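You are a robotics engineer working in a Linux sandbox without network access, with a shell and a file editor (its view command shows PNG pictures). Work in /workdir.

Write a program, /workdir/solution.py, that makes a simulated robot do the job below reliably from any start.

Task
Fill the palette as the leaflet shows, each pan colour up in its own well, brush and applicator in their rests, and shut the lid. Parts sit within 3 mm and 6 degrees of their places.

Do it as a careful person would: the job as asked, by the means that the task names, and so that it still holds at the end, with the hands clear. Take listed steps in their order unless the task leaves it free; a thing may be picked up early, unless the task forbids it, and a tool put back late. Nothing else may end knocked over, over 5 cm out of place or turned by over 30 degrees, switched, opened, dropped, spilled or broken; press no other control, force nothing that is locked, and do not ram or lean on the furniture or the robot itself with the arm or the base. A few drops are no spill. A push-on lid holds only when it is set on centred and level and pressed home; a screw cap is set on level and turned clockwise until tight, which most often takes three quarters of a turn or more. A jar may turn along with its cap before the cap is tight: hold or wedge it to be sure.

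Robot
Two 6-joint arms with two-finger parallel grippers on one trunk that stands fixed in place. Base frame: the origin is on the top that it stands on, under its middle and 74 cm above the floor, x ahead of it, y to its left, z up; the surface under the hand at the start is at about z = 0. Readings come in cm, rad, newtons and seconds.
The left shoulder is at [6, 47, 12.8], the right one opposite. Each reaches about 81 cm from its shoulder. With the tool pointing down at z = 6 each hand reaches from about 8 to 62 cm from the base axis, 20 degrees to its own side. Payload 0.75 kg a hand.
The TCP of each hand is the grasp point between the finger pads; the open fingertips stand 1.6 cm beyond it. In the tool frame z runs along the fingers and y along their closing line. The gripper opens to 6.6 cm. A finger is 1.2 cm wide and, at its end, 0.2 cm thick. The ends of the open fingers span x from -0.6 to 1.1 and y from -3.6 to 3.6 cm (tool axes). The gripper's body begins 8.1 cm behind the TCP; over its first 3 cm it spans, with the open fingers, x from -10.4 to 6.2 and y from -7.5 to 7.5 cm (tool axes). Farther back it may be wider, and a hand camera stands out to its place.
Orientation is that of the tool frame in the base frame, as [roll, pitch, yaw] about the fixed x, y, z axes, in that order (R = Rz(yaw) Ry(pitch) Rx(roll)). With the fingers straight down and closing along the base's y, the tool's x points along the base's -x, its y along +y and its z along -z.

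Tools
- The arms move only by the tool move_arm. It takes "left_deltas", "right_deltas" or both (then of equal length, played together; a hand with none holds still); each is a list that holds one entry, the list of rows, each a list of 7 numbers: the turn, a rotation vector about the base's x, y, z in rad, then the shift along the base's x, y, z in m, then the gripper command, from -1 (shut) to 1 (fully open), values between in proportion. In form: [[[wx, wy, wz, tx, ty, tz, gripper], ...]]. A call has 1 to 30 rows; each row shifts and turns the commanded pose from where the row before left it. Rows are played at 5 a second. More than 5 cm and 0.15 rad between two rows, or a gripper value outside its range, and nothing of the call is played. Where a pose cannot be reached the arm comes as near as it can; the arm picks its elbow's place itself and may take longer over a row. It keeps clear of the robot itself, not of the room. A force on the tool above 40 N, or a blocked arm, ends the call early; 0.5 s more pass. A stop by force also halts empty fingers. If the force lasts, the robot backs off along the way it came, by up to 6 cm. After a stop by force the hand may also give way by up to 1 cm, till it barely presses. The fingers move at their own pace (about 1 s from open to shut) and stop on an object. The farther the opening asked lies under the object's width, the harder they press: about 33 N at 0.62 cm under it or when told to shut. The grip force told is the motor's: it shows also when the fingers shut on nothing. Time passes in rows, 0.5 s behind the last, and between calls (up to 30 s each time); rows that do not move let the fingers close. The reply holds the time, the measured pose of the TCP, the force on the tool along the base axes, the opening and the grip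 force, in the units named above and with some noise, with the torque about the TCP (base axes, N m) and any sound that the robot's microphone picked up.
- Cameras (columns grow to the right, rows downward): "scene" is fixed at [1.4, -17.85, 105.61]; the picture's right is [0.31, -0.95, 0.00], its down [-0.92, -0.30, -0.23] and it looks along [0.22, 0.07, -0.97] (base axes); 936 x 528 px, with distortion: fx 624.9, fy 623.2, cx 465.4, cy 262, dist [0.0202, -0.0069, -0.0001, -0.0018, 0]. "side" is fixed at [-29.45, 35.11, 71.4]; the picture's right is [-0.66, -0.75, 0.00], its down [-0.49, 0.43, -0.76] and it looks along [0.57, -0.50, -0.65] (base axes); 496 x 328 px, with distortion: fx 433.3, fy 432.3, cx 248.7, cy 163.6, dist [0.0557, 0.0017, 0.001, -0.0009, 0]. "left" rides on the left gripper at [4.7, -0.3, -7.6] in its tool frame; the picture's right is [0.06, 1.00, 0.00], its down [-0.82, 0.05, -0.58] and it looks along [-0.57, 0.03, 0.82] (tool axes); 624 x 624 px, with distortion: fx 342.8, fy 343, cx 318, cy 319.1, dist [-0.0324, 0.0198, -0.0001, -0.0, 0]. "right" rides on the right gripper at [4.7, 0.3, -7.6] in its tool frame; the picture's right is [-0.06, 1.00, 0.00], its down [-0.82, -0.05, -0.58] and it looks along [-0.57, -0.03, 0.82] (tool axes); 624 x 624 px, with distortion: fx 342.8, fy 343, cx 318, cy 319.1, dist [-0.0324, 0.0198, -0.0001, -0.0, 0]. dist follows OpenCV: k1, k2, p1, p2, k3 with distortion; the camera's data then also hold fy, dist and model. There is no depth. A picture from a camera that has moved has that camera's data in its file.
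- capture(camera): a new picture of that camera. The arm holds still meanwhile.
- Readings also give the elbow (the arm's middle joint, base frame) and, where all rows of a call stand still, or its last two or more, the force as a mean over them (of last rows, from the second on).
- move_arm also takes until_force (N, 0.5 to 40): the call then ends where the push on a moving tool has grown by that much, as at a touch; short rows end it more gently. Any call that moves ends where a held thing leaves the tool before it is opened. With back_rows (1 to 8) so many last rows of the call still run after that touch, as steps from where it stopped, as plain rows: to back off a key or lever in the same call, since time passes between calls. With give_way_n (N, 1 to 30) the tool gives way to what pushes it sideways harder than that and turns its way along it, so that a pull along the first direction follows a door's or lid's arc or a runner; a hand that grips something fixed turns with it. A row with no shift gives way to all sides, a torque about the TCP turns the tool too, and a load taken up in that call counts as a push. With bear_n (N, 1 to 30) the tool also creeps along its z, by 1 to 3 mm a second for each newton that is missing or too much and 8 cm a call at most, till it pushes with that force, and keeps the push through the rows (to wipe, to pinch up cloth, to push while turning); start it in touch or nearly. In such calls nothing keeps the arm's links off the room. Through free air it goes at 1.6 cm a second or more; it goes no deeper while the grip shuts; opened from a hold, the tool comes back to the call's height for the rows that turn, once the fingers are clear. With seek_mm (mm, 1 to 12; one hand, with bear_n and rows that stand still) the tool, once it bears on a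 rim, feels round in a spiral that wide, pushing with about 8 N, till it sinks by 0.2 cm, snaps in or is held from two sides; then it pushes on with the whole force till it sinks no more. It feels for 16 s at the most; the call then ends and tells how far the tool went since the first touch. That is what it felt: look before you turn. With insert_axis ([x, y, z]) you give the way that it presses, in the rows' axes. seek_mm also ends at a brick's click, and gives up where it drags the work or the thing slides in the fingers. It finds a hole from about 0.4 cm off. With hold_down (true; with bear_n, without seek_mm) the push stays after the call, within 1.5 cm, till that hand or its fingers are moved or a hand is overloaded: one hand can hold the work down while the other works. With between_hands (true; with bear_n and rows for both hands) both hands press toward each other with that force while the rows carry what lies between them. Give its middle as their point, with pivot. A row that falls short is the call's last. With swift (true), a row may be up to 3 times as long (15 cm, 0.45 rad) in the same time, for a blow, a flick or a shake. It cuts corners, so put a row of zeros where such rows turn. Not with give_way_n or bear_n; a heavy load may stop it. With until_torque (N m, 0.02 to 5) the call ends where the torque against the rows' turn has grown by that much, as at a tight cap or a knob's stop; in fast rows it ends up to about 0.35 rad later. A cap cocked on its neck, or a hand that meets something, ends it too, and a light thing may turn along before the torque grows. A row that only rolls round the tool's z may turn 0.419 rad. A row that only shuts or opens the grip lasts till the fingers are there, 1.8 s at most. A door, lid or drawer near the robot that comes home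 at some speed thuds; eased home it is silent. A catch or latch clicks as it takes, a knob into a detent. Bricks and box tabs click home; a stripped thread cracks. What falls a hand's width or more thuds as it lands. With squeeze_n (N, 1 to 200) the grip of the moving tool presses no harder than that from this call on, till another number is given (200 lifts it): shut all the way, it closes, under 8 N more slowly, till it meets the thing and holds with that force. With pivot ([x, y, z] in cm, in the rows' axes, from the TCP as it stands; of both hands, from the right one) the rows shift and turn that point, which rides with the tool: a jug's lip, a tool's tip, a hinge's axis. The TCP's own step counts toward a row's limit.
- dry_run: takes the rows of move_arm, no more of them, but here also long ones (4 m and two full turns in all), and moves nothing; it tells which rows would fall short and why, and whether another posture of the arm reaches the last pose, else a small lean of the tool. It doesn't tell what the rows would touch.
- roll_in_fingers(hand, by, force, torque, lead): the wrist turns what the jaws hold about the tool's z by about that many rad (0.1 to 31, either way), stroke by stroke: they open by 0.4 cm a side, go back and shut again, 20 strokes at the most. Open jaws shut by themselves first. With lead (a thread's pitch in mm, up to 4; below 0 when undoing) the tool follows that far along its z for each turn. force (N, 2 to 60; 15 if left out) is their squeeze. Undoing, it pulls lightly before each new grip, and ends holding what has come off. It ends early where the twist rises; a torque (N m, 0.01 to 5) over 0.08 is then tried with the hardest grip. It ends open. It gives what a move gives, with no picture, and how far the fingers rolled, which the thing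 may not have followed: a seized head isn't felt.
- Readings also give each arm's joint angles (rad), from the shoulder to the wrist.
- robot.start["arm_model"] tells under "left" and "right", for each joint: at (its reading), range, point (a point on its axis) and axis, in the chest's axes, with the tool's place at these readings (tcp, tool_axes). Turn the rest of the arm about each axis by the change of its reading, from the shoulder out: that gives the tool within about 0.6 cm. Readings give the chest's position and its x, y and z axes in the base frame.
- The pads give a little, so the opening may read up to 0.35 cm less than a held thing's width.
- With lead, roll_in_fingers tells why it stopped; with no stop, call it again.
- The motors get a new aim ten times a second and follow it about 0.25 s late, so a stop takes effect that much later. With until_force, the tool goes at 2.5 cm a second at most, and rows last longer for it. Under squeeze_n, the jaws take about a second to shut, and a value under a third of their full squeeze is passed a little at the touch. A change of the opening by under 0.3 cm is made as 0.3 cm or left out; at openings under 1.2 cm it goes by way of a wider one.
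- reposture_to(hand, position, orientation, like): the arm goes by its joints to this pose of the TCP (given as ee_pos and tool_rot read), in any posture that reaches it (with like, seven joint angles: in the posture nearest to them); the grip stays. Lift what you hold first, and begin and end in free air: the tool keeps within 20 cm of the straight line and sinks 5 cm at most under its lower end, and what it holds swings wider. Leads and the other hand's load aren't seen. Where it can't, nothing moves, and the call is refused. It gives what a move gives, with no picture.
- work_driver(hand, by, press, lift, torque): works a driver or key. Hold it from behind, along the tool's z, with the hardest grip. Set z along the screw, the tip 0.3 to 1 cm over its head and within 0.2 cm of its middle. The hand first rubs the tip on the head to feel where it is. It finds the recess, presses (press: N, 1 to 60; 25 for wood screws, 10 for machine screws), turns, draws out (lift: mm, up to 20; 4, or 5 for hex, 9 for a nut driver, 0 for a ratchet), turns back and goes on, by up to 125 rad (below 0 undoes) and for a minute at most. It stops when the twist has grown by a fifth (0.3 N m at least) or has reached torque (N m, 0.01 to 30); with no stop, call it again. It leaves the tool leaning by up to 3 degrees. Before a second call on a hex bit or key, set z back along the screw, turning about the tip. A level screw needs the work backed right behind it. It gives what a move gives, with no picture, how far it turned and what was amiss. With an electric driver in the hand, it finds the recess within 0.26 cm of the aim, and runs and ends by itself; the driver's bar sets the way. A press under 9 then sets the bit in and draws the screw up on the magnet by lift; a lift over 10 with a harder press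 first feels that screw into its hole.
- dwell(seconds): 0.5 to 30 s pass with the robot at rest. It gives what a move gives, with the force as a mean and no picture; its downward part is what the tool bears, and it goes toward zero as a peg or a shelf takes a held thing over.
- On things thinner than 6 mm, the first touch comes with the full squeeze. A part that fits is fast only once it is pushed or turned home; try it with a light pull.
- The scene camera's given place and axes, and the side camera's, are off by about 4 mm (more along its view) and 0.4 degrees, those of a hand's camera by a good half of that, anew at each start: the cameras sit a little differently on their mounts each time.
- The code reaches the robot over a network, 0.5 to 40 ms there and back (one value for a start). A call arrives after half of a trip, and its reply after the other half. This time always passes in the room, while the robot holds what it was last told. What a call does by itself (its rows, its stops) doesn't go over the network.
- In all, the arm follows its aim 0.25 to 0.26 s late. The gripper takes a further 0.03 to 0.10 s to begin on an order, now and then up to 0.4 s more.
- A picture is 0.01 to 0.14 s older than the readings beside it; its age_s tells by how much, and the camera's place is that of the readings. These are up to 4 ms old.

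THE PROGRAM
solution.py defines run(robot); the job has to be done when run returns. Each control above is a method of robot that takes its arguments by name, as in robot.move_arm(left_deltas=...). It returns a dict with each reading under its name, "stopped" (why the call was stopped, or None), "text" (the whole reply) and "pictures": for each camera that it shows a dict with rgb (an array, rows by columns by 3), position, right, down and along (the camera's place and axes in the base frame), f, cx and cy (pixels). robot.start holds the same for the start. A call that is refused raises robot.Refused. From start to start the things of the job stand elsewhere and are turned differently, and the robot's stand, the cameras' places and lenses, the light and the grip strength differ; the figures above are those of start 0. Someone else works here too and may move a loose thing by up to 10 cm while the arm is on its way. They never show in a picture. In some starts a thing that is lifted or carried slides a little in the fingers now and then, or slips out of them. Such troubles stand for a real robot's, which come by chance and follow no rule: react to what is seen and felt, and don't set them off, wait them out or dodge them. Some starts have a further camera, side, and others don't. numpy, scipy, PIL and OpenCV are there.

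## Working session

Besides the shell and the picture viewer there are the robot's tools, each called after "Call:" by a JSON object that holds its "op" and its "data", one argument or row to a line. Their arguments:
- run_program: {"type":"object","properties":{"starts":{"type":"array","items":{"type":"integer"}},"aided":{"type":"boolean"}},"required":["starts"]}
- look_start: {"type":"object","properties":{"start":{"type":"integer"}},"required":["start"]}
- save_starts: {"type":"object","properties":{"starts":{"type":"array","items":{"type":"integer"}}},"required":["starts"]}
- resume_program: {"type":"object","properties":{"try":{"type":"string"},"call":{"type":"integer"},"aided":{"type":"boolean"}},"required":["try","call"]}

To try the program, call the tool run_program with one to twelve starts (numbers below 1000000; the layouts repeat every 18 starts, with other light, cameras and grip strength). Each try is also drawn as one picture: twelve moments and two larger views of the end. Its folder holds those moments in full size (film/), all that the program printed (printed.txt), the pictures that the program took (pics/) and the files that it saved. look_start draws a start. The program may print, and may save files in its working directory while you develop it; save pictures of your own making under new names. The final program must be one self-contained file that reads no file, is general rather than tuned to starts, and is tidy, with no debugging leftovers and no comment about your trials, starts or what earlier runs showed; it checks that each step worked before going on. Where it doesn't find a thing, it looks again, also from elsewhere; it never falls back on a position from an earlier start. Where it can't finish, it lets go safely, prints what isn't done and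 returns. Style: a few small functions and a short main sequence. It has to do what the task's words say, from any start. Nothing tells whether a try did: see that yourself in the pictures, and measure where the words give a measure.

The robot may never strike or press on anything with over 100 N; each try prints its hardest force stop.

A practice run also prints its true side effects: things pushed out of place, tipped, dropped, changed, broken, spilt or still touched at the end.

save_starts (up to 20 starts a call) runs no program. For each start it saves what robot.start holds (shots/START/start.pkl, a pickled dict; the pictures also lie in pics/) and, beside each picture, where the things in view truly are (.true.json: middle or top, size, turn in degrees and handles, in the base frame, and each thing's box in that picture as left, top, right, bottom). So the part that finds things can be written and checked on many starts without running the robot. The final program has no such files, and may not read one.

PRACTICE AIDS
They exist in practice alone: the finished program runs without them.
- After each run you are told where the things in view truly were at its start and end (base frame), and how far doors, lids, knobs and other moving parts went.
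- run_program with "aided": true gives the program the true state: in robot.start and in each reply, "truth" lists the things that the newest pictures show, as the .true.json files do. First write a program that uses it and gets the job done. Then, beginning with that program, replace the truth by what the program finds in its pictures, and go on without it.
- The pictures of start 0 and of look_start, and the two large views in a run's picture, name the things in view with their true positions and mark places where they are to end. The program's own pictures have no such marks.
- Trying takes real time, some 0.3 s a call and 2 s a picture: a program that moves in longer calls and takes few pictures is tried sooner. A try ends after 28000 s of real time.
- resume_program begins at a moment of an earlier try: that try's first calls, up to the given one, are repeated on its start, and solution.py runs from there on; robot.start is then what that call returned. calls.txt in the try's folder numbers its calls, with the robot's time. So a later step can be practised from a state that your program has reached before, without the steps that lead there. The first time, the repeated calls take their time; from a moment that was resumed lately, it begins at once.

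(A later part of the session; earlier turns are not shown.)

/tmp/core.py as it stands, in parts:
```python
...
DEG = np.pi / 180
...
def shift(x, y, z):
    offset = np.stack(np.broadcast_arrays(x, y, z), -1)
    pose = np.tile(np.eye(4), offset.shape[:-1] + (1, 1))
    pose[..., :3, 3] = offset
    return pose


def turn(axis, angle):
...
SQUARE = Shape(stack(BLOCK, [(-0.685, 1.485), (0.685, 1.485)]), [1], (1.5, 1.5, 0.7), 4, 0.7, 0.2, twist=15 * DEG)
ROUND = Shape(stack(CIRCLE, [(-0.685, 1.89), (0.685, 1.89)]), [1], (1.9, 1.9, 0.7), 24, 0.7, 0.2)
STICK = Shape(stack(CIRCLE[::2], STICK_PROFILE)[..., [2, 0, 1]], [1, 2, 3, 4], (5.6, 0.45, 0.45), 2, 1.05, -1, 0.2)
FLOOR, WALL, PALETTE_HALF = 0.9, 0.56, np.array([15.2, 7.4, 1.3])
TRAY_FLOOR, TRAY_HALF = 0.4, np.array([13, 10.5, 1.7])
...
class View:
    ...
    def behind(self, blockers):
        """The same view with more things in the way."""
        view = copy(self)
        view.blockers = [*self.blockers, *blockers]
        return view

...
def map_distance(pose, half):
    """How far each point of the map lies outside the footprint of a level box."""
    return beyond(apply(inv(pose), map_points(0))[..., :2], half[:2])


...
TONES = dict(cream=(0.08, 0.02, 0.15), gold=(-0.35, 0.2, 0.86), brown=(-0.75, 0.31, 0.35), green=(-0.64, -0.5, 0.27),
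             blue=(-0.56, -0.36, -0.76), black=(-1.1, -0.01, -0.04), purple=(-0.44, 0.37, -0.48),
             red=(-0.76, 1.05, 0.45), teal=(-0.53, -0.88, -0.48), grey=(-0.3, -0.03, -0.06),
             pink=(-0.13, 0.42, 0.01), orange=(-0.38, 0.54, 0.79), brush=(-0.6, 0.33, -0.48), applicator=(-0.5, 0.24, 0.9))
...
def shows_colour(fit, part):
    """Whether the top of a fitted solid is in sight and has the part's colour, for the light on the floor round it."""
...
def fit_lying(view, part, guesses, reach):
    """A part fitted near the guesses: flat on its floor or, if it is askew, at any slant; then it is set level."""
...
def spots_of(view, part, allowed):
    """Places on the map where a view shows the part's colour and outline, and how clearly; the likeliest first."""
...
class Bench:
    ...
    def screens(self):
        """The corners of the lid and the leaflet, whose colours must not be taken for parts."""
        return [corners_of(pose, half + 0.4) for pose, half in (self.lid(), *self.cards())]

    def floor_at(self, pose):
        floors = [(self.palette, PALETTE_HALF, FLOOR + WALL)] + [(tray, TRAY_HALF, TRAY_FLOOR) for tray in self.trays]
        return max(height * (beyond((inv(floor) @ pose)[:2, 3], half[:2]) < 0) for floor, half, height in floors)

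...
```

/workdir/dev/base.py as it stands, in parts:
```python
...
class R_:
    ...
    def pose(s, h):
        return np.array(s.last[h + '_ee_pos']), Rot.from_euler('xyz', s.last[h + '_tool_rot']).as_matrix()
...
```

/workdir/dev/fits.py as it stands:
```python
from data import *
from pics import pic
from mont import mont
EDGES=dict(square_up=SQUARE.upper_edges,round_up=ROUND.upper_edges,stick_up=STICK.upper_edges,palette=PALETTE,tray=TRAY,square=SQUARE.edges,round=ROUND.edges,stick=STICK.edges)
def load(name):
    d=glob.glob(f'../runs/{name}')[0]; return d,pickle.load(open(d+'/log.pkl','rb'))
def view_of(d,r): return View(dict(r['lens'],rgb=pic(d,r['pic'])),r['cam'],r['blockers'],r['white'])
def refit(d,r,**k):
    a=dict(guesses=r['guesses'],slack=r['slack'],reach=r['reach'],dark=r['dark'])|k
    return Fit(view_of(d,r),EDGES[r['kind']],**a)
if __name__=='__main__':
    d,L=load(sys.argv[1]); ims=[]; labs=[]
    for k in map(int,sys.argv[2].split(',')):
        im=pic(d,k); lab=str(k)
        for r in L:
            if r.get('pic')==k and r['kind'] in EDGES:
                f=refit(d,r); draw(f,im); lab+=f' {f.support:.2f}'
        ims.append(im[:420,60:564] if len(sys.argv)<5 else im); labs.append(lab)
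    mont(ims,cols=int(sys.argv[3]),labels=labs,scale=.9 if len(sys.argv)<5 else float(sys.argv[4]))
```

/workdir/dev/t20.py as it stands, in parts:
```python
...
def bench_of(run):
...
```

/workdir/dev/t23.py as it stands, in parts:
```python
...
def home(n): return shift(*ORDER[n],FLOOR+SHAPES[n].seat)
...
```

View /tmp/m0.png

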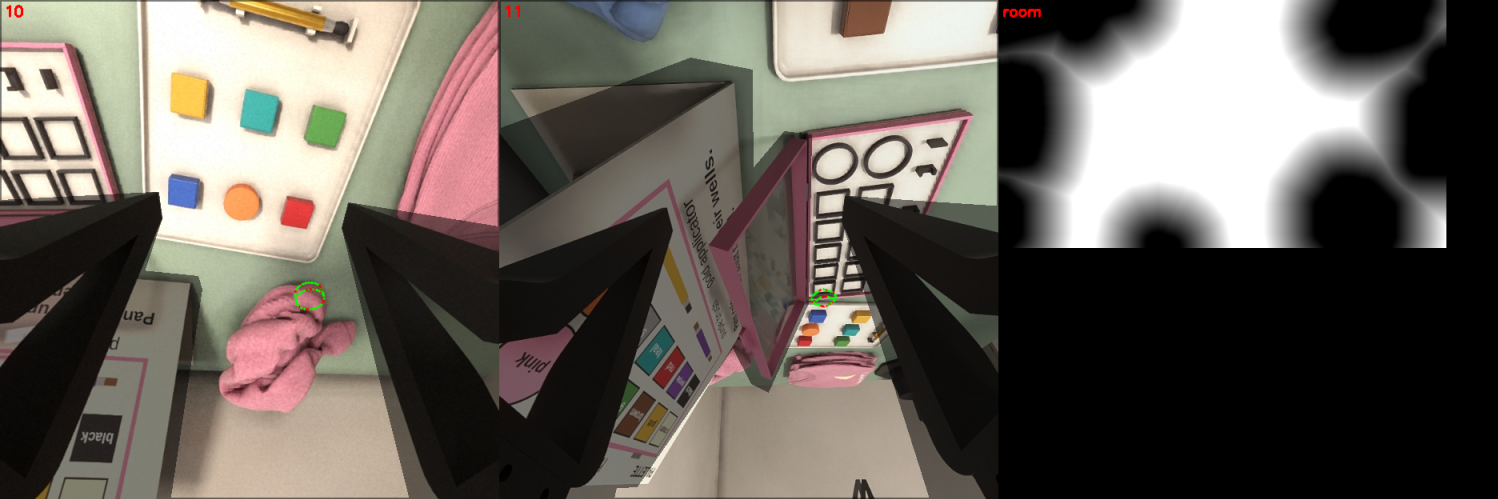

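```bash
cd /workdir; cat > dev/t26.py <<'E'
from t20 import *
from t23 import home
import multiprocessing as mp
def one(run):
    d,L,b,rs,T=bench_of(run); out=[]
    last=[r for r in L if r['kind']=='palette'][-1]
    for r in rs+[last]:
        end=r is last
        if end: b.palette=r['pose']; r=dict(r,blockers=r['blockers'][:2])
        v=view_of(d,r).behind(b.screens()); near=(b.room>1)&(map_distance(v.pose@shift(0,-8,25),(0,0))<20)
        for p in b.parts:
            yaws={SQUARE:np.arange(0,90,10),ROUND:np.zeros(1),STICK:np.arange(-6,7,3)}[p.shape]*DEG
            c=(b.palette@home(p.name))[:3,3] if end else np.array(T[p.name]['centre'])
            for spot,cl in spots_of(v,p,near):
                fl=b.floor_at(spot); p.askew=fl>FLOOR; cr=p.shape is STICK and fl==TRAY_FLOOR
                f=fit_lying(v,p,spot@shift(0,0,fl+(p.shape.seat if cr else p.shape.half[2]))@turn(Z,yaws),1.)
                ok=norm(spot[:2,3]-c[:2])<2
                if ok or f.support>.55 and shows_colour(f,p): out.append((run,r['pic'],p.name,ok,p.askew,f.support,cl,bool(f.count and shows_colour(f,p)),f.pose[2,3]-c[2] if f.count else 0))
    return out
if __name__=='__main__':
    R=sum(mp.Pool(2).map(one,sys.argv[1:]),[])
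    for ask in (False,True):
      print('on palette',ask)
      for n in TONES:
        t=np.array([r[5:] for r in R if r[2]==n and r[3] and r[4]==ask]); f=[(round(r[5],2),round(r[6],2)) for r in R if r[2]==n and not r[3] and r[4]==ask]
        if len(t): print(n.ljust(10),len(t),'sup',np.percentile(t[:,0],[20,50]),'clear',np.percentile(t[:,1],[20,50]),'col %.1f'%t[:,2].mean(),'dz %.2f'%np.median(t[:,3]),'FALSE',[tuple(map(float,x)) for x in f][:9])
E
time dev/pd t26.py 023_start6 023_start9 023_start10 023_start11 023_start12 023_start13 022_start3 022_start4 022_start5
```

```text
on palette False
cream      16 sup [0.82 0.94] clear [0.73 0.76] col 1.0 dz -0.06 FALSE [(0.58, 0.17), (0.81, 0.72), (0.56, 0.19)]
gold       14 sup [0.8  0.85] clear [0.95 0.96] col 1.0 dz -0.08 FALSE [(0.59, 0.35), (0.59, 0.52), (0.57, 0.46)]
brown      17 sup [0.96 1.  ] clear [0.76 0.94] col 0.9 dz -0.06 FALSE []
green      14 sup [0.87 1.  ] clear [0.45 0.9 ] col 0.7 dz -0.03 FALSE []
blue       15 sup [0.8  0.98] clear [0.97 0.97] col 0.9 dz -0.08 FALSE []
black      15 sup [0.97 1.  ] clear [0.78 0.89] col 1.0 dz -0.08 FALSE []
purple     17 sup [0.87 1.  ] clear [0.92 0.96] col 0.9 dz -0.03 FALSE []
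red        14 sup [0.82 0.98] clear [0.96 0.97] col 1.0 dz -0.09 FALSE []
teal       14 sup [0.9 1. ] clear [0.97 0.98] col 1.0 dz -0.09 FALSE []
grey       14 sup [0.98 1.  ] clear [0.46 0.57] col 0.9 dz -0.05 FALSE []
pink       13 sup [0.97 1.  ] clear [0.92 0.96] col 1.0 dz -0.03 FALSE [(0.72, 0.26), (0.64, 0.17), (0.57, 0.46), (0.75, 0.35)]
orange     14 sup [0.93 0.96] clear [0.94 0.96] col 1.0 dz -0.03 FALSE [(0.67, 0.33), (0.61, 0.36), (0.75, 0.35), (0.59, 0.28), (0.66, 0.29), (0.72, 0.18), (0.66, 0.34), (0.62, 0.28), (0.61, 0.28)]
brush      12 sup [0.87 0.89] clear [0.71 0.91] col 0.9 dz 0.00 FALSE [(0.63, 0.48)]
applicator 13 sup [0.88 0.91] clear [0.37 0.43] col 1.0 dz 0.03 FALSE [(0.62, 0.24)]
on palette True
cream      2 sup [0.87 0.9 ] clear [0.74 0.77] col 1.0 dz 0.46 FALSE []
gold       8 sup [0.77 0.91] clear [0.78 0.93] col 0.9 dz 0.43 FALSE [(0.65, 0.39), (0.75, 0.48), (0.57, 0.33), (0.59, 0.19), (0.55, 0.34), (0.7, 0.53), (0.7, 0.48)]
brown      8 sup [0.88 0.9 ] clear [0.9  0.92] col 1.0 dz 0.42 FALSE []
green      8 sup [0.95 0.95] clear [0.86 0.88] col 1.0 dz 0.51 FALSE []
blue       9 sup [0.73 0.9 ] clear [0.93 0.96] col 0.9 dz 0.32 FALSE []
black      2 sup [0.7  0.78] clear [0.76 0.79] col 1.0 dz 0.44 FALSE []
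purple     7 sup [0.85 0.9 ] clear [0.94 0.96] col 1.0 dz 0.44 FALSE []
red        8 sup [0.9  0.94] clear [0.86 0.89] col 0.9 dz 0.34 FALSE []
teal       8 sup [0.87 0.95] clear [0.86 0.9 ] col 1.0 dz 0.43 FALSE []
grey       9 sup [0.93 1.  ] clear [0.41 0.44] col 0.9 dz 0.32 FALSE [(0.75, 0.31)]
pink       8 sup [0.95 1.  ] clear [0.78 0.84] col 1.0 dz 0.39 FALSE [(0.75, 0.23), (0.93, 0.28), (0.75, 0.18)]
orange     9 sup [0.96 1.  ] clear [0.81 0.91] col 1.0 dz 0.36 FALSE [(0.78, 0.32), (0.68, 0.3), (0.59, 0.34), (0.61, 0.35), (0.7, 0.32), (0.66, 0.32)]
brush      6 sup [0.92 0.92] clear [0.54 0.62] col 1.0 dz -0.18 FALSE [(0.56, 0.18), (0.94, 0.52)]
applicator 9 sup [0.79 0.86] clear [0.41 0.46] col 1.0 dz -0.04 FALSE []
real	2m13.634s
user	4m0.231s
sys	0m3.718s
```

```bash
cd /workdir; wc -l src/*.py; cat src/i_move.py
```

```text
   74 src/a_geom.py
  156 src/b_arm.py
   92 src/b_shapes.py
   60 src/c_view.py
   79 src/d_fit.py
  175 src/e_find.py
   60 src/f_leaf.py
   71 src/g_bench.py
  133 src/h_plan.py
  227 src/i_move.py
  184 src/j_work.py
  111 src/k_main.py
  148 src/z_debug.py
 1570 total
# ---------------------------------------------------------------- moving and looking

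def travel(bench, arm, goal):
    """Brings an arm through free air to joint angles, over or round what is in the way; the other one waits aside."""
    for other in bench.arms:
        if other is not arm and goal is not arm.aside and np.abs(other.q - other.aside).max() > 0.15:
            travel(bench, other, other.aside)
    obstacles = bench.tall_things(3)

    def strain(*path):
        return tightness(bench, arm, densify(np.array(path), 0.04), max(arm.gap, arm.opening), obstacles, True)

    def exits(q):
        backed = arm.joints(arm.tool(q) @ shift(0, 0, [-5, -10]))
        vias = [q + rise * RAISE for rise in (0, 0.12, 0.25, 0.4, 0.6)] + [*backed, *(backed + 0.25 * RAISE)]
        vias = [via for via in vias if joint_room(via) >= min(0, joint_room(q))]
        return [(via, 2 * norm(via - q) + 20 * (strain(q, via).max() - strain(q, q).max())) for via in vias]
    start, best = arm.q, (np.inf, None)
    for cost, out, back in sorted(((a + b, out, back) for out, a in exits(start) for back, b in exits(goal)),
                                  key=lambda way: way[0]):
        if cost < best[0]:
            best = min(best, (cost + 6 * strain(out, back).max(), [out, back, goal]), key=lambda way: way[0])
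    if strain(start, *best[1]).max() > 3 + 2 * max(strain(start, start).max(), strain(goal, goal).max()):
        raise Setback(f'no free way was found for the {arm.side} arm')
    arm.follow(best[1])


def look_at(bench, points, arms, height, seen=()):
    """Takes an arm's camera to where it sees the points clear of the lid, away from the postures already used."""
    leans = np.concatenate([turn(Z, way) @ turn(Y, [15 * DEG, 30 * DEG]) @ turn(Z, -way) for way in np.arange(8) * 45 * DEG])
    leans = np.concatenate([[np.eye(4)], leans])[:, None]
    tools = shift(*np.mean(points, 0)) @ leans @ turn(Z, np.arange(12) * 30 * DEG) @ shift(-2, 0, height) @ DOWN
    tools = tools.reshape(-1, 4, 4)
    lid, half = bench.lid()
    costs = []
    for arm in arms:
        eyes = (tools @ arm.mount)[:, None, None, :3, 3]
        rays = points[:, None] + np.linspace(0.03, 1, 30)[:, None] * (eyes - points[:, None])
        hidden = (beyond(apply(inv(lid), rays), half) < 0.8).any(-1).mean(-1)
        q = arm.joints(tools)
        costs.append(effort(bench, arm, tools[:, None], FULL_GAP, bench.tall_things(3), True) + 8 * hidden
                     + 10 * (1 + tools[:, 2, 2]) + 0.2 * norm(q - arm.q, axis=1)
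                     + sum(4 * np.exp(-norm(tools[:, :3, :3] - before[:3, :3], axis=(1, 2)) ** 2) for before in seen))
    who, best = np.unravel_index(np.argmin(costs), np.shape(costs))
    if not np.isfinite(costs[who][best]):
        raise Setback('no arm can look there')
    arm = arms[who]
    if not arm.part:
        arm.opening = FULL_GAP
    travel(bench, arm, arm.joints(tools[best]))
    return arm, arm.look()


def survey(bench):
    """Takes both arms aside and finds the palette, its lid, the trays and the clutter in the scene camera."""
    for arm in bench.arms:
        if arm.command is None:
            arm.regain()
        if bench.room is None:
            arm.follow([arm.q + 0.1 * RAISE, arm.aside])
        elif np.abs(arm.q - arm.aside).max() > 0.15:
            travel(bench, arm, arm.aside)
    picture = bench.robot.capture(camera='scene')['pictures']['scene']
    view = bench.scene = View(picture, camera_pose(picture))
    view.white = white_of(view)
    score, palette = spot_palette(view)
    if score < 0.08:
        raise Setback('the palette was not seen')
    if bench.palette is None or not close(palette, bench.palette, 2.5, 5 * DEG):
        bench.move_palette(palette)
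    angle = lid_angle_in(view, palette)
    if abs(angle - bench.lid_angle) > 7 * DEG:
        bench.lid_angle = angle
    chart(bench)


def chart(bench):
    solids = [(bench.palette, PALETTE_HALF), bench.lid(), *bench.cards()]
    trays, bench.room = map_table(bench.scene, bench.palette, [corners_of(pose, half + 1.5) for pose, half in solids])
    bench.trays = [next((old for old in bench.trays if norm((old - tray)[:2, 3]) < 2.5), tray) for tray in trays]


def close(pose, other, distance, angle):
    step = step_of(inv(other) @ pose)
    return norm(step[:3]) < distance and norm(step[3:]) < angle


UNCALIBRATED, ROUGH, FINE = [2, 2, 1, 0.07, 0.07, 0.07], [2, 2, 0.15, 0.007, 0.007, 0.07], [0.5, 0.5, 0.08, 0.003, 0.003, 0.03]


def fit_palette(bench, view, slack):
    """The palette's pose in a view. Unless it is finely known, it is also tried turned, and a well further each way."""
    def fit_from(middle, reach, yaws=(0,)):
        seated = [corners_of(middle @ part.home, part.shape.half + 0.05) for part in bench.parts if part.seated]
        pixels = int(reach * view.picture['f'] / view.pose[2, 3])
        return Fit(view.behind(seated), PALETTE, middle @ turn(Z, np.array(yaws) * DEG), slack, pixels, True)

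    def improved(best, steps, enough, reach):
        middle = start
        if best.support > 0.4:
            middle = best.pose if slack is UNCALIBRATED else start @ flattened(inv(start) @ best.pose)
        for step in steps:
            if best.support < enough:
                fit = fit_from(middle @ shift(*step, 0), reach)
                best = fit if fit.support > best.support + 0.04 and fit.count > 0.8 * best.count else best
        return best
    start = bench.palette if slack is FINE else flattened(bench.palette)
    if slack is FINE:
        best = fit_from(start, 0.8)
    else:
        best = fit_from(start, 0.7 + 0.09 * view.pose[2, 3], (0, -6, -3, 3, 6))
        best = improved(best, grid([0, -4.6, 4.6], [0, -4.75, 4.75]), 0.9, 2.3 if slack is UNCALIBRATED else 0.8)
    best = improved(best, grid([0, -0.3, 0.3], [0, -0.3, 0.3]), 0.8, 0.6)
    if best.support < (0.6 if slack is FINE else 0.7) or best.count < 40:
        raise Setback('the palette was not where it was expected')
    return best.pose


def wells_of(bench):
    return apply(bench.palette, np.c_[SQUARE_WELLS + ROUND_WELLS + RESTS, np.full(14, FLOOR + WALL)])


def find_mount(arm, view):
    """Corrects the camera's place on the hand by the outline of the open fingers."""
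    edges = np.vstack([edges_of(finger(arm.gap, side, 3.1), spacing=0.1) for side in (-1, 1)])
    depths = np.arange(-0.45, 0.61, 0.15)
    fit = Fit(View(view.picture, arm.told_mount), edges[edges[:, 0, 2] > TIP - 3], shift(-0.42 * depths, 0, depths),
              [0.2, 0.2, 0.2, 0.004, 0.004, 0.004], 20, True)
    return fit.support, inv(fit.pose) @ arm.told_mount


def calibrate(bench):
    """Finds each arm's joint offsets, camera mount and white from views of the palette in several postures."""
    sightings = []
    for who, arm in enumerate(bench.arms):
        views, mounts = [], []
        for height in (24, 18, 22):
            _, view = look_at(bench, wells_of(bench), [arm], height, [view.pose @ inv(arm.mount) for view in views])
            sightings.append((who, arm.joints(arm.read), inv(view.pose) @ fit_palette(bench, view, UNCALIBRATED)))
            views.append(view)
            mounts.append(find_mount(arm, view))
        arm.mount = max(mounts, key=lambda mount: mount[0])[1]
        arm.white = np.median([white_of(view) for view in views], 0)

    def palette_at(unknowns):
        return shift(*unknowns[12:14], 0) @ turn(Z, unknowns[14])

    def errors(unknowns):
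        offsets = unknowns[:12].reshape(2, 6)
        misses = [step_of(inv(palette_at(unknowns)) @ bench.arms[who].tool(q + offsets[who]) @ bench.arms[who].mount @ seen)
                  for who, q, seen in sightings]
        return np.r_[np.ravel(misses / np.array([0.1, 0.1, 0.1, 0.005, 0.005, 0.005])),
                     np.ravel(offsets / (np.array([0.4, 0.4, 0.5, 2, 2, 2]) * DEG))]
    fit = least_squares(errors, np.r_[np.zeros(12), bench.palette[:2, 3], yaw_of(bench.palette)], loss='soft_l1', f_scale=2)
    if np.abs(fit.fun).max() > 12:
        raise Setback('the views of the palette disagree')
    for arm, offset in zip(bench.arms, fit.x[:12].reshape(2, 6)):
        arm.offset = offset
    bench.move_palette(palette_at(fit.x))


def study_leaflet(bench):
    """Looks ahead with the right hand's camera, from one place after another, until the leaflet is read."""
    arm = bench.arms[1]
    for x, y, z, heading, rise in ((27, -17, 42, 3, 45), (22, -17, 36, 5, 55), (25, -22, 42, 20, 45),
                                   (25, -24, 42, -8, 45), (22, -30, 38, 35, 50)):
        travel(bench, arm, arm.joints(shift(x, y, z) @ turn(Z, heading * DEG) @ turn(Y, -rise * DEG) @ DOWN))
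        view = arm.look()
        leaflet = find_leaflet(view)
        homes = leaflet is not None and read_leaflet(view, leaflet)
        if homes:
            bench.leaflet = leaflet
            for part in bench.parts:
                part.home = homes[part.name]
            return chart(bench)
    raise Setback('the leaflet could not be read')


def find_parts(bench, view):
    """Looks in a hand's view for all parts whose place is unknown, and corrects the trays that it shows."""
    view = view.behind(bench.screens())
    for index, tray in enumerate(bench.trays):
        fit = Fit(view, TRAY, tray @ turn(Z, np.array([0, -2, 2]) * DEG), [1, 1, 0.1, 0.003, 0.003, 0.05], 25)
        if fit.support > 0.75 and fit.count > 90 and norm((view.pose - tray)[:2, 3]) < 22:
            bench.trays[index] = fit.pose
    near = (bench.room > 0) & (map_distance(view.pose @ shift(0, -8, 25), (0, 0)) < 20)
    untaken = near & (map_distance(bench.palette, PALETTE_HALF) > 0.5)
    for part in bench.parts:
        if part.pose is not None:
            untaken &= map_distance(part.pose, part.shape.half) > 0.3
    for part in bench.parts:
        if part.pose is None and all(arm.part is not part for arm in bench.arms):
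            part.pose = find_part(bench, view, part, near if part.losses else untaken)


def find_part(bench, view, part, allowed):
    """The part's pose in a view, or None. One that went missing may lie askew, but not where that happened twice."""
    yaws = {SQUARE: np.arange(0, 90, 10), ROUND: np.zeros(1), STICK: np.arange(-6, 7, 3)}[part.shape] * DEG
    for spot, clearness in spots_of(view, part, allowed):
        if sum(norm(spot[:2, 3] - place) < 1.5 for place in part.losses) > 1:
            continue
        floor = bench.floor_at(spot)
        cradled = part.shape is STICK and floor == TRAY_FLOOR and (
            not part.losses or any(norm((spot - cradle)[:2, 3]) < 1.2 for cradle in bench.cradles))
        guesses = spot @ shift(0, 0, floor + (part.shape.seat if cradled else part.shape.half[2])) @ turn(Z, yaws)
        for part.askew in [True] if floor > FLOOR else [False, True] if part.losses else [False]:
            fit = fit_lying(view, part, guesses, 1.0)
            if fit.support > (0.6 if clearness > 0.6 and not part.losses else 0.72) and shows_colour(fit, part):
                bench.cradles += [fit.pose] if cradled and not part.losses else []
                return fit.pose


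def search(bench, part):
    """Looks for a part: where it was last, where the scene shows its colour, on the trays, then all over the table."""
    spots = [spot[:2, 3] for spot, _ in spots_of(bench.scene.behind(bench.screens()), part, bench.room > 0)]
    places = part.losses[-1:] + spots[:1] + [tray[:2, 3] for tray in bench.trays] + spots
    places += [place for place in grid([15., 30, 43], np.arange(-52., 30, 16)) if bench.room_at(place) > 0]
    seen = []
    for place in places:
        with suppress(Setback):
            arm, view = look_at(bench, np.array([[*place, 1]]), bench.arms, 20, seen[-3:])
            seen.append(arm.tool())
            find_parts(bench, view)
        if part.pose is not None:
            return
    del part.losses[:-1]
    raise Setback(f'the {part.name} was not found')
```

```bash
cd /workdir; cat src/j_work.py src/k_main.py
```

```text
# ---------------------------------------------------------------- handling

SQUEEZE = 15


def sight_part(arm, part, reach):
    """Corrects the pose of a part that lies before the fingers."""
    fit = fit_lying(arm.look(), part, part.pose, reach)
    if fit.support < 0.55:
        part.lose(part.pose)
        raise Setback(f'the {part.name} was no longer where it had been')
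    part.pose = fit.pose


def pick(bench, part, move):
    arm, width = move.arm, part.shape.width

    def way():
        return approach(part.pose @ move.start @ move.grasp)
    arm.opening = width + PLAY
    travel(bench, arm, arm.joints(way()[0]))
    sight_part(arm, part, 1.5)
    arm.reach(way()[1:3])
    sight_part(arm, part, 0.4)
    arm.reach(way()[2])
    arm.reach(shift(0, 0, 0.6) @ way()[3], 0.15)
    arm.sink(way()[3][2, 3])
    if (arm.tool() - way()[3])[2, 3] < 0.7:
        arm.grip(0, squeeze_n=SQUEEZE)
    if not arm.holds(part):
        arm.grip(width + PLAY)
        arm.reach(way()[2::-1])
        part.lose(part.pose)
        raise Setback(f'the fingers missed the {part.name}')
    path, depth = way(), (inv(arm.tool()) @ part.pose)[:3, 3] * (1, 0, 1)
    arm.part, arm.hold = part, shift(*depth) @ turn(Y, move.tilt - np.pi)
    part.pose, part.seated = None, False
    arm.reach(path[2::-1])


def sight_load(arm, view):
    """Corrects where the part sits between the fingers, where it may have slid or tipped, and returns its corners."""
    part, bare = arm.part, View(view.picture, view.pose)
    if not arm.holds(part):
        raise Setback(f'the {part.name} is no longer in the hand')
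    slack = [0.3, 0.03, 0.15, 0.005, 0.1 if part.askew or part.shape is STICK else 0.015, 0.005]
    held, slid = (fit_near(bare, part.shape.edges, arm.tool() @ arm.hold @ shift(0, 0, z), slack, 0.6) for z in (0, -0.45))
    fit = slid if slid.support > held.support + 0.15 else held
    if fit.support > 0.55:
        arm.hold = inv(arm.tool()) @ fit.pose
    return corners_of(arm.tool() @ arm.hold, part.shape.half + 0.15)


def stirring(radius, phase):
    """A part's way into its place, in that place's frame: lightly pressed, it circles on the rim until it drops in."""
    rows = np.arange(-2, 28)
    angles, radii = phase + np.maximum(rows, 0) * np.pi / 6, radius * np.interp(rows, [24, 27], [1, 0])
    return shift(radii * np.cos(angles), radii * np.sin(angles), np.interp(rows, [-2, 0], [0.9, 0]))


def insert(bench, part, move):
    """Works the held part into its place, in wider circles while it stays too high, and returns how high it stays.

    It can go no lower than to where the fingertips are down on the walls.
    """
    arm = move.arm
    for attempt, radius in enumerate(np.array([0.55, 0.65, 0.8]) - 0.2 * (part.shape is STICK)):
        arm.reach(approach(bench.palette @ move.goal @ inv(arm.hold))[2 if attempt else 1:3])
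        view = arm.look()
        bench.move_palette(fit_palette(bench, view.behind([sight_load(arm, view)]), FINE))
        place, phase = bench.palette @ move.goal, (0.25 + attempt / 2 + sum(other.seated for other in bench.parts)) * np.pi
        arm.trace(place @ stirring(radius, phase) @ inv(arm.hold))
        arm.reach(shift(0, 0, -0.25) @ place @ inv(arm.hold), 0.15)
        tool = inv(place) @ arm.tool()
        tips = apply(tool, finger(arm.gap, 1, 0)[0])[:, 2].min() + part.shape.seat
        height = min((tool @ arm.hold)[2, 3], tips - WALL + 0.05)
        if height < 0.1:
            break
    return height


def put(bench, part, move):
    """Leaves the held part at the move's goal, unless it turns out to be held at another tilt than was planned for."""
    arm = move.arm

    def way():
        return approach((bench.palette @ move.goal if move.home else move.goal) @ inv(arm.hold))
    travel(bench, arm, arm.joints(way()[0]))
    view = arm.look()
    load = sight_load(arm, view)
    if abs(np.clip(tilt_of(arm.hold), TILTS[0], TILTS[-1]) - move.tilt) > 8 * DEG:
        return
    if move.home:
        bench.move_palette(fit_palette(bench, view.behind([load]), ROUGH))
        height = insert(bench, part, move)
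    else:
        arm.reach(way()[1:3])
        arm.reach(shift(0, 0, -0.15) @ way()[3], 0.1)
    arm.reach(arm.tool(), 0.2)
    retreat = approach(arm.tool())
    part.pose, part.askew, arm.part = way()[3] @ arm.hold, move.home, None
    arm.grip(part.shape.width + PLAY)
    arm.reach(retreat[2], 0.2)
    if move.home:
        check_seat(bench, arm.look(), part, height)
    arm.reach(retreat[1::-1])
    if move.home and not part.seated:
        raise Setback(f'the {part.name} does not sit in its place')


def check_seat(bench, view, part, height):
    """Decides whether a part has gone in: one that is left on a wall stayed high, or shows off its place."""
    with suppress(Setback):
        place = inv(bench.palette) @ part.pose
        bench.move_palette(fit_palette(bench, view.behind([corners_of(part.pose, part.shape.half + 0.3)]), FINE))
        part.pose = bench.palette @ place
    near, far = (fit_near(view, part.shape.upper_edges, part.pose, [0.3, 0.3, 0.05, 0.01, 0.01, 0.05], reach)
                 for reach in (0.15, 0.8))
    fit = far if far.support > near.support + 0.1 else near
    if fit.support < 0.35:
        return part.lose(part.pose)
    off = np.abs(inv(part.pose) @ fit.pose)[:2, 3] / (1 + 0.1 * part.setbacks)
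    part.seated = height < 0.16 + 0.06 * part.setbacks and all(off < ((0.45, 0.25) if part.shape is STICK else (0.2, 0.28)))
    if not part.seated:
        part.pose = shift(0, 0, part.pose[2, 3] + 0.15) @ flattened(fit.pose)


def check_filling(bench):
    """Looks from above whether every part still shows in its place; one that doesn't in three views is lost."""
    missing, seen = list(bench.parts), []
    while missing and len(seen) < 3:
        arm, view = look_at(bench, np.array([part.pose[:3, 3] for part in missing]), bench.arms, 20, seen)
        seen.append(arm.tool())
        bench.move_palette(fit_palette(bench, view, ROUGH))
        fits = [fit_near(view, part.shape.upper_edges, part.pose, [0.1, 0.1, 0.02, 0.01, 0.01, 0.03], 0.15) for part in missing]
        missing = [part for part, fit in zip(missing, fits) if fit.support < 0.5 or not shows_colour(fit, part)]
    for part in missing:
        part.lose(part.pose)
        part.setbacks += 1
    if missing:
        raise Setback(f'no longer in place: {[part.name for part in missing]}')


def lid_contact(angle):
    """Where the shut fingertips are, in the palette's frame, when they touch the lid from outside at that angle.

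    They ride with the lid, just short of its free edge.
    """
    lid = HINGE @ turn(X, -angle)
    if angle > 80 * DEG:
        return (lid @ shift(0, -LID_LENGTH, LID_DEPTH))[1:3, 3] + (0.9, -1.2)
    return (lid @ shift(0, -12.4 - np.sin(angle), LID_DEPTH + 0.3 * np.sin(angle)))[1:3, 3]


def push_lid(bench, angle):
    """Pushes the lid from outside with the shut fingers until it stands at that angle."""
    contacts = np.array([lid_contact(at) for at in np.linspace(bench.lid_angle, angle, 16)])
    away = np.array([np.sin(bench.lid_angle), max(np.cos(bench.lid_angle), 0)])
    start = contacts[0] + 2.2 * away
    end = contacts[-1] + (2 * np.sin(angle), 0.5)
    points = np.vstack([start + (0, 7), start, contacts, end, end + (0, 7)])
    stances = grid([0, -4, 4, -8, 8], np.arange(12) * 30 * DEG, np.array([0, -20, 20]) * DEG)
    along, yaw, tilt = stances.T[..., None]
    paths = bench.palette @ shift(along, *points.T) @ turn(Z, yaw) @ turn(Y, np.pi - tilt) @ shift(-TIP_X, 0, -TIP)
    things = bench.tall_things(2)
    costs = [effort(bench, arm, paths[:, ::2], 0, things[:-1]) + effort(bench, arm, paths[:, :2], 0, things[-1:])
             + np.abs(stances[:, 0]) / 4 + 4 * np.abs(stances[:, 2]) + np.abs(np.cos(stances[:, 1])) / 2 for arm in bench.arms]
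    who, best = np.unravel_index(np.argmin(costs), np.shape(costs))
    if not np.isfinite(costs[who][best]):
        raise Setback('no arm reaches the lid')
    arm, path = bench.arms[who], paths[best]
    arm.opening = 0
    travel(bench, arm, arm.joints(path[0]))
    arm.reach(path[1])
    arm.reach(path[2:-3], 0.3)
    arm.reach(path[-3], 0.08)
    if angle == 0:
        arm.reach(shift(0, 0, -0.8) @ path[-3], 0.015)
    height = (inv(bench.palette) @ arm.tool() @ shift(TIP_X, 0, TIP))[2, 3]
    bench.lid_angle = angle
    arm.reach(path[-2:])
    return height


# ---------------------------------------------------------------- the job

@contextmanager
def working_on(part):
    try:
        yield
    except Setback:
        part.setbacks += 1
        raise


def make_room(bench, waiting):
    """Pushes the open lid more upright where that gives the hands better room for the waiting parts."""
    now, costs = bench.lid_angle, {}
    for bench.lid_angle in [now, *np.arange(now - 12 * DEG, 84 * DEG, -10 * DEG)]:
        costs[bench.lid_angle] = 2 * (bench.lid_angle < now) + sum(
            min(taking(bench, part).min() + handling(bench, part, bench.palette @ part.home @ part.shape.turns).min(), 30)
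            for part in waiting)
    bench.lid_angle, best = now, min(costs, key=costs.get)
    if best < now:
        push_lid(bench, best)


def next_part(bench):
    """The part to move next: one in a hand, one astray on the palette, or one that is easy to take.

    A part that has given much more trouble than others waits for them.
    """
    for arm in bench.arms:
        if arm.part:
            return arm.part
    waiting = [part for part in bench.parts if not part.seated]
    waiting = [part for part in waiting if part.setbacks < 4 + min(other.setbacks for other in waiting)]
    for part in waiting:
        if part.pose is None:
            with working_on(part):
                search(bench, part)
    for part in sorted(waiting, key=lambda part: bench.floor_at(part.pose) < FLOOR):
        if bench.floor_at(part.pose) > FLOOR or taking(bench, part).min() < 5:
            return part
    make_room(bench, waiting)
    return min(waiting, key=lambda part: taking(bench, part).min())


def fill(bench):
    for _ in range(60):
        if all(part.seated for part in bench.parts):
            return check_filling(bench)
        part = next_part(bench)
        with working_on(part):
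            move = Move(bench, part)
            if not np.isfinite(move.cost):
                if part.setbacks > 2 and part.pose is not None:
                    part.lose(part.pose)
                raise Setback(f'no way was found to take the {part.name} to its place')
            if not move.arm.part:
                pick(bench, part, move)
            put(bench, part, move)
    raise Setback('the parts have been moved too often')


def shut(bench):
    height = push_lid(bench, 0)
    survey(bench)
    if bench.lid_angle > 0 or height > 4.2:
        raise Setback('the lid is not shut')


def recover(bench):
    """Frees an arm that was stopped, notes where a part was dropped, and looks at the table anew."""
    for arm in bench.arms:
        last = arm.tool()
        if arm.command is None:
            arm.regain()
        if arm.part and not arm.holds(arm.part):
            arm.part.lose(last)
            arm.part = None
    survey(bench)


def let_go(bench):
    """Leaves what a hand still holds on a free spot of the table, and takes the arms aside."""
    recover(bench)
    for arm in bench.arms:
        if arm.part:
            poses, free = free_spots(bench, arm.part, [arm])
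            ways = approach(poses[free] @ inv(arm.hold))
            way = ways[effort(bench, arm, ways, FULL_GAP, bench.obstacles(arm.part)).argmin()]
            travel(bench, arm, arm.joints(way[0]))
            arm.reach(way[1:])
            arm.grip(FULL_GAP)
            arm.part = None
            arm.reach(way[2::-1])
    survey(bench)


def run(robot):
    bench = Bench(robot)
    steps = [calibrate, study_leaflet, fill, shut]
    for _ in range(30):
        try:
            recover(bench)
            while steps:
                steps[0](bench)
                steps.pop(0)
            return
        except (Setback, robot.Refused) as trouble:
            print(trouble)
    with suppress(Setback, robot.Refused):
        let_go(bench)
    print('Not done:', ', '.join([f'placing the {part.name}' for part in bench.parts if not part.seated] + ['shutting the lid']))
```

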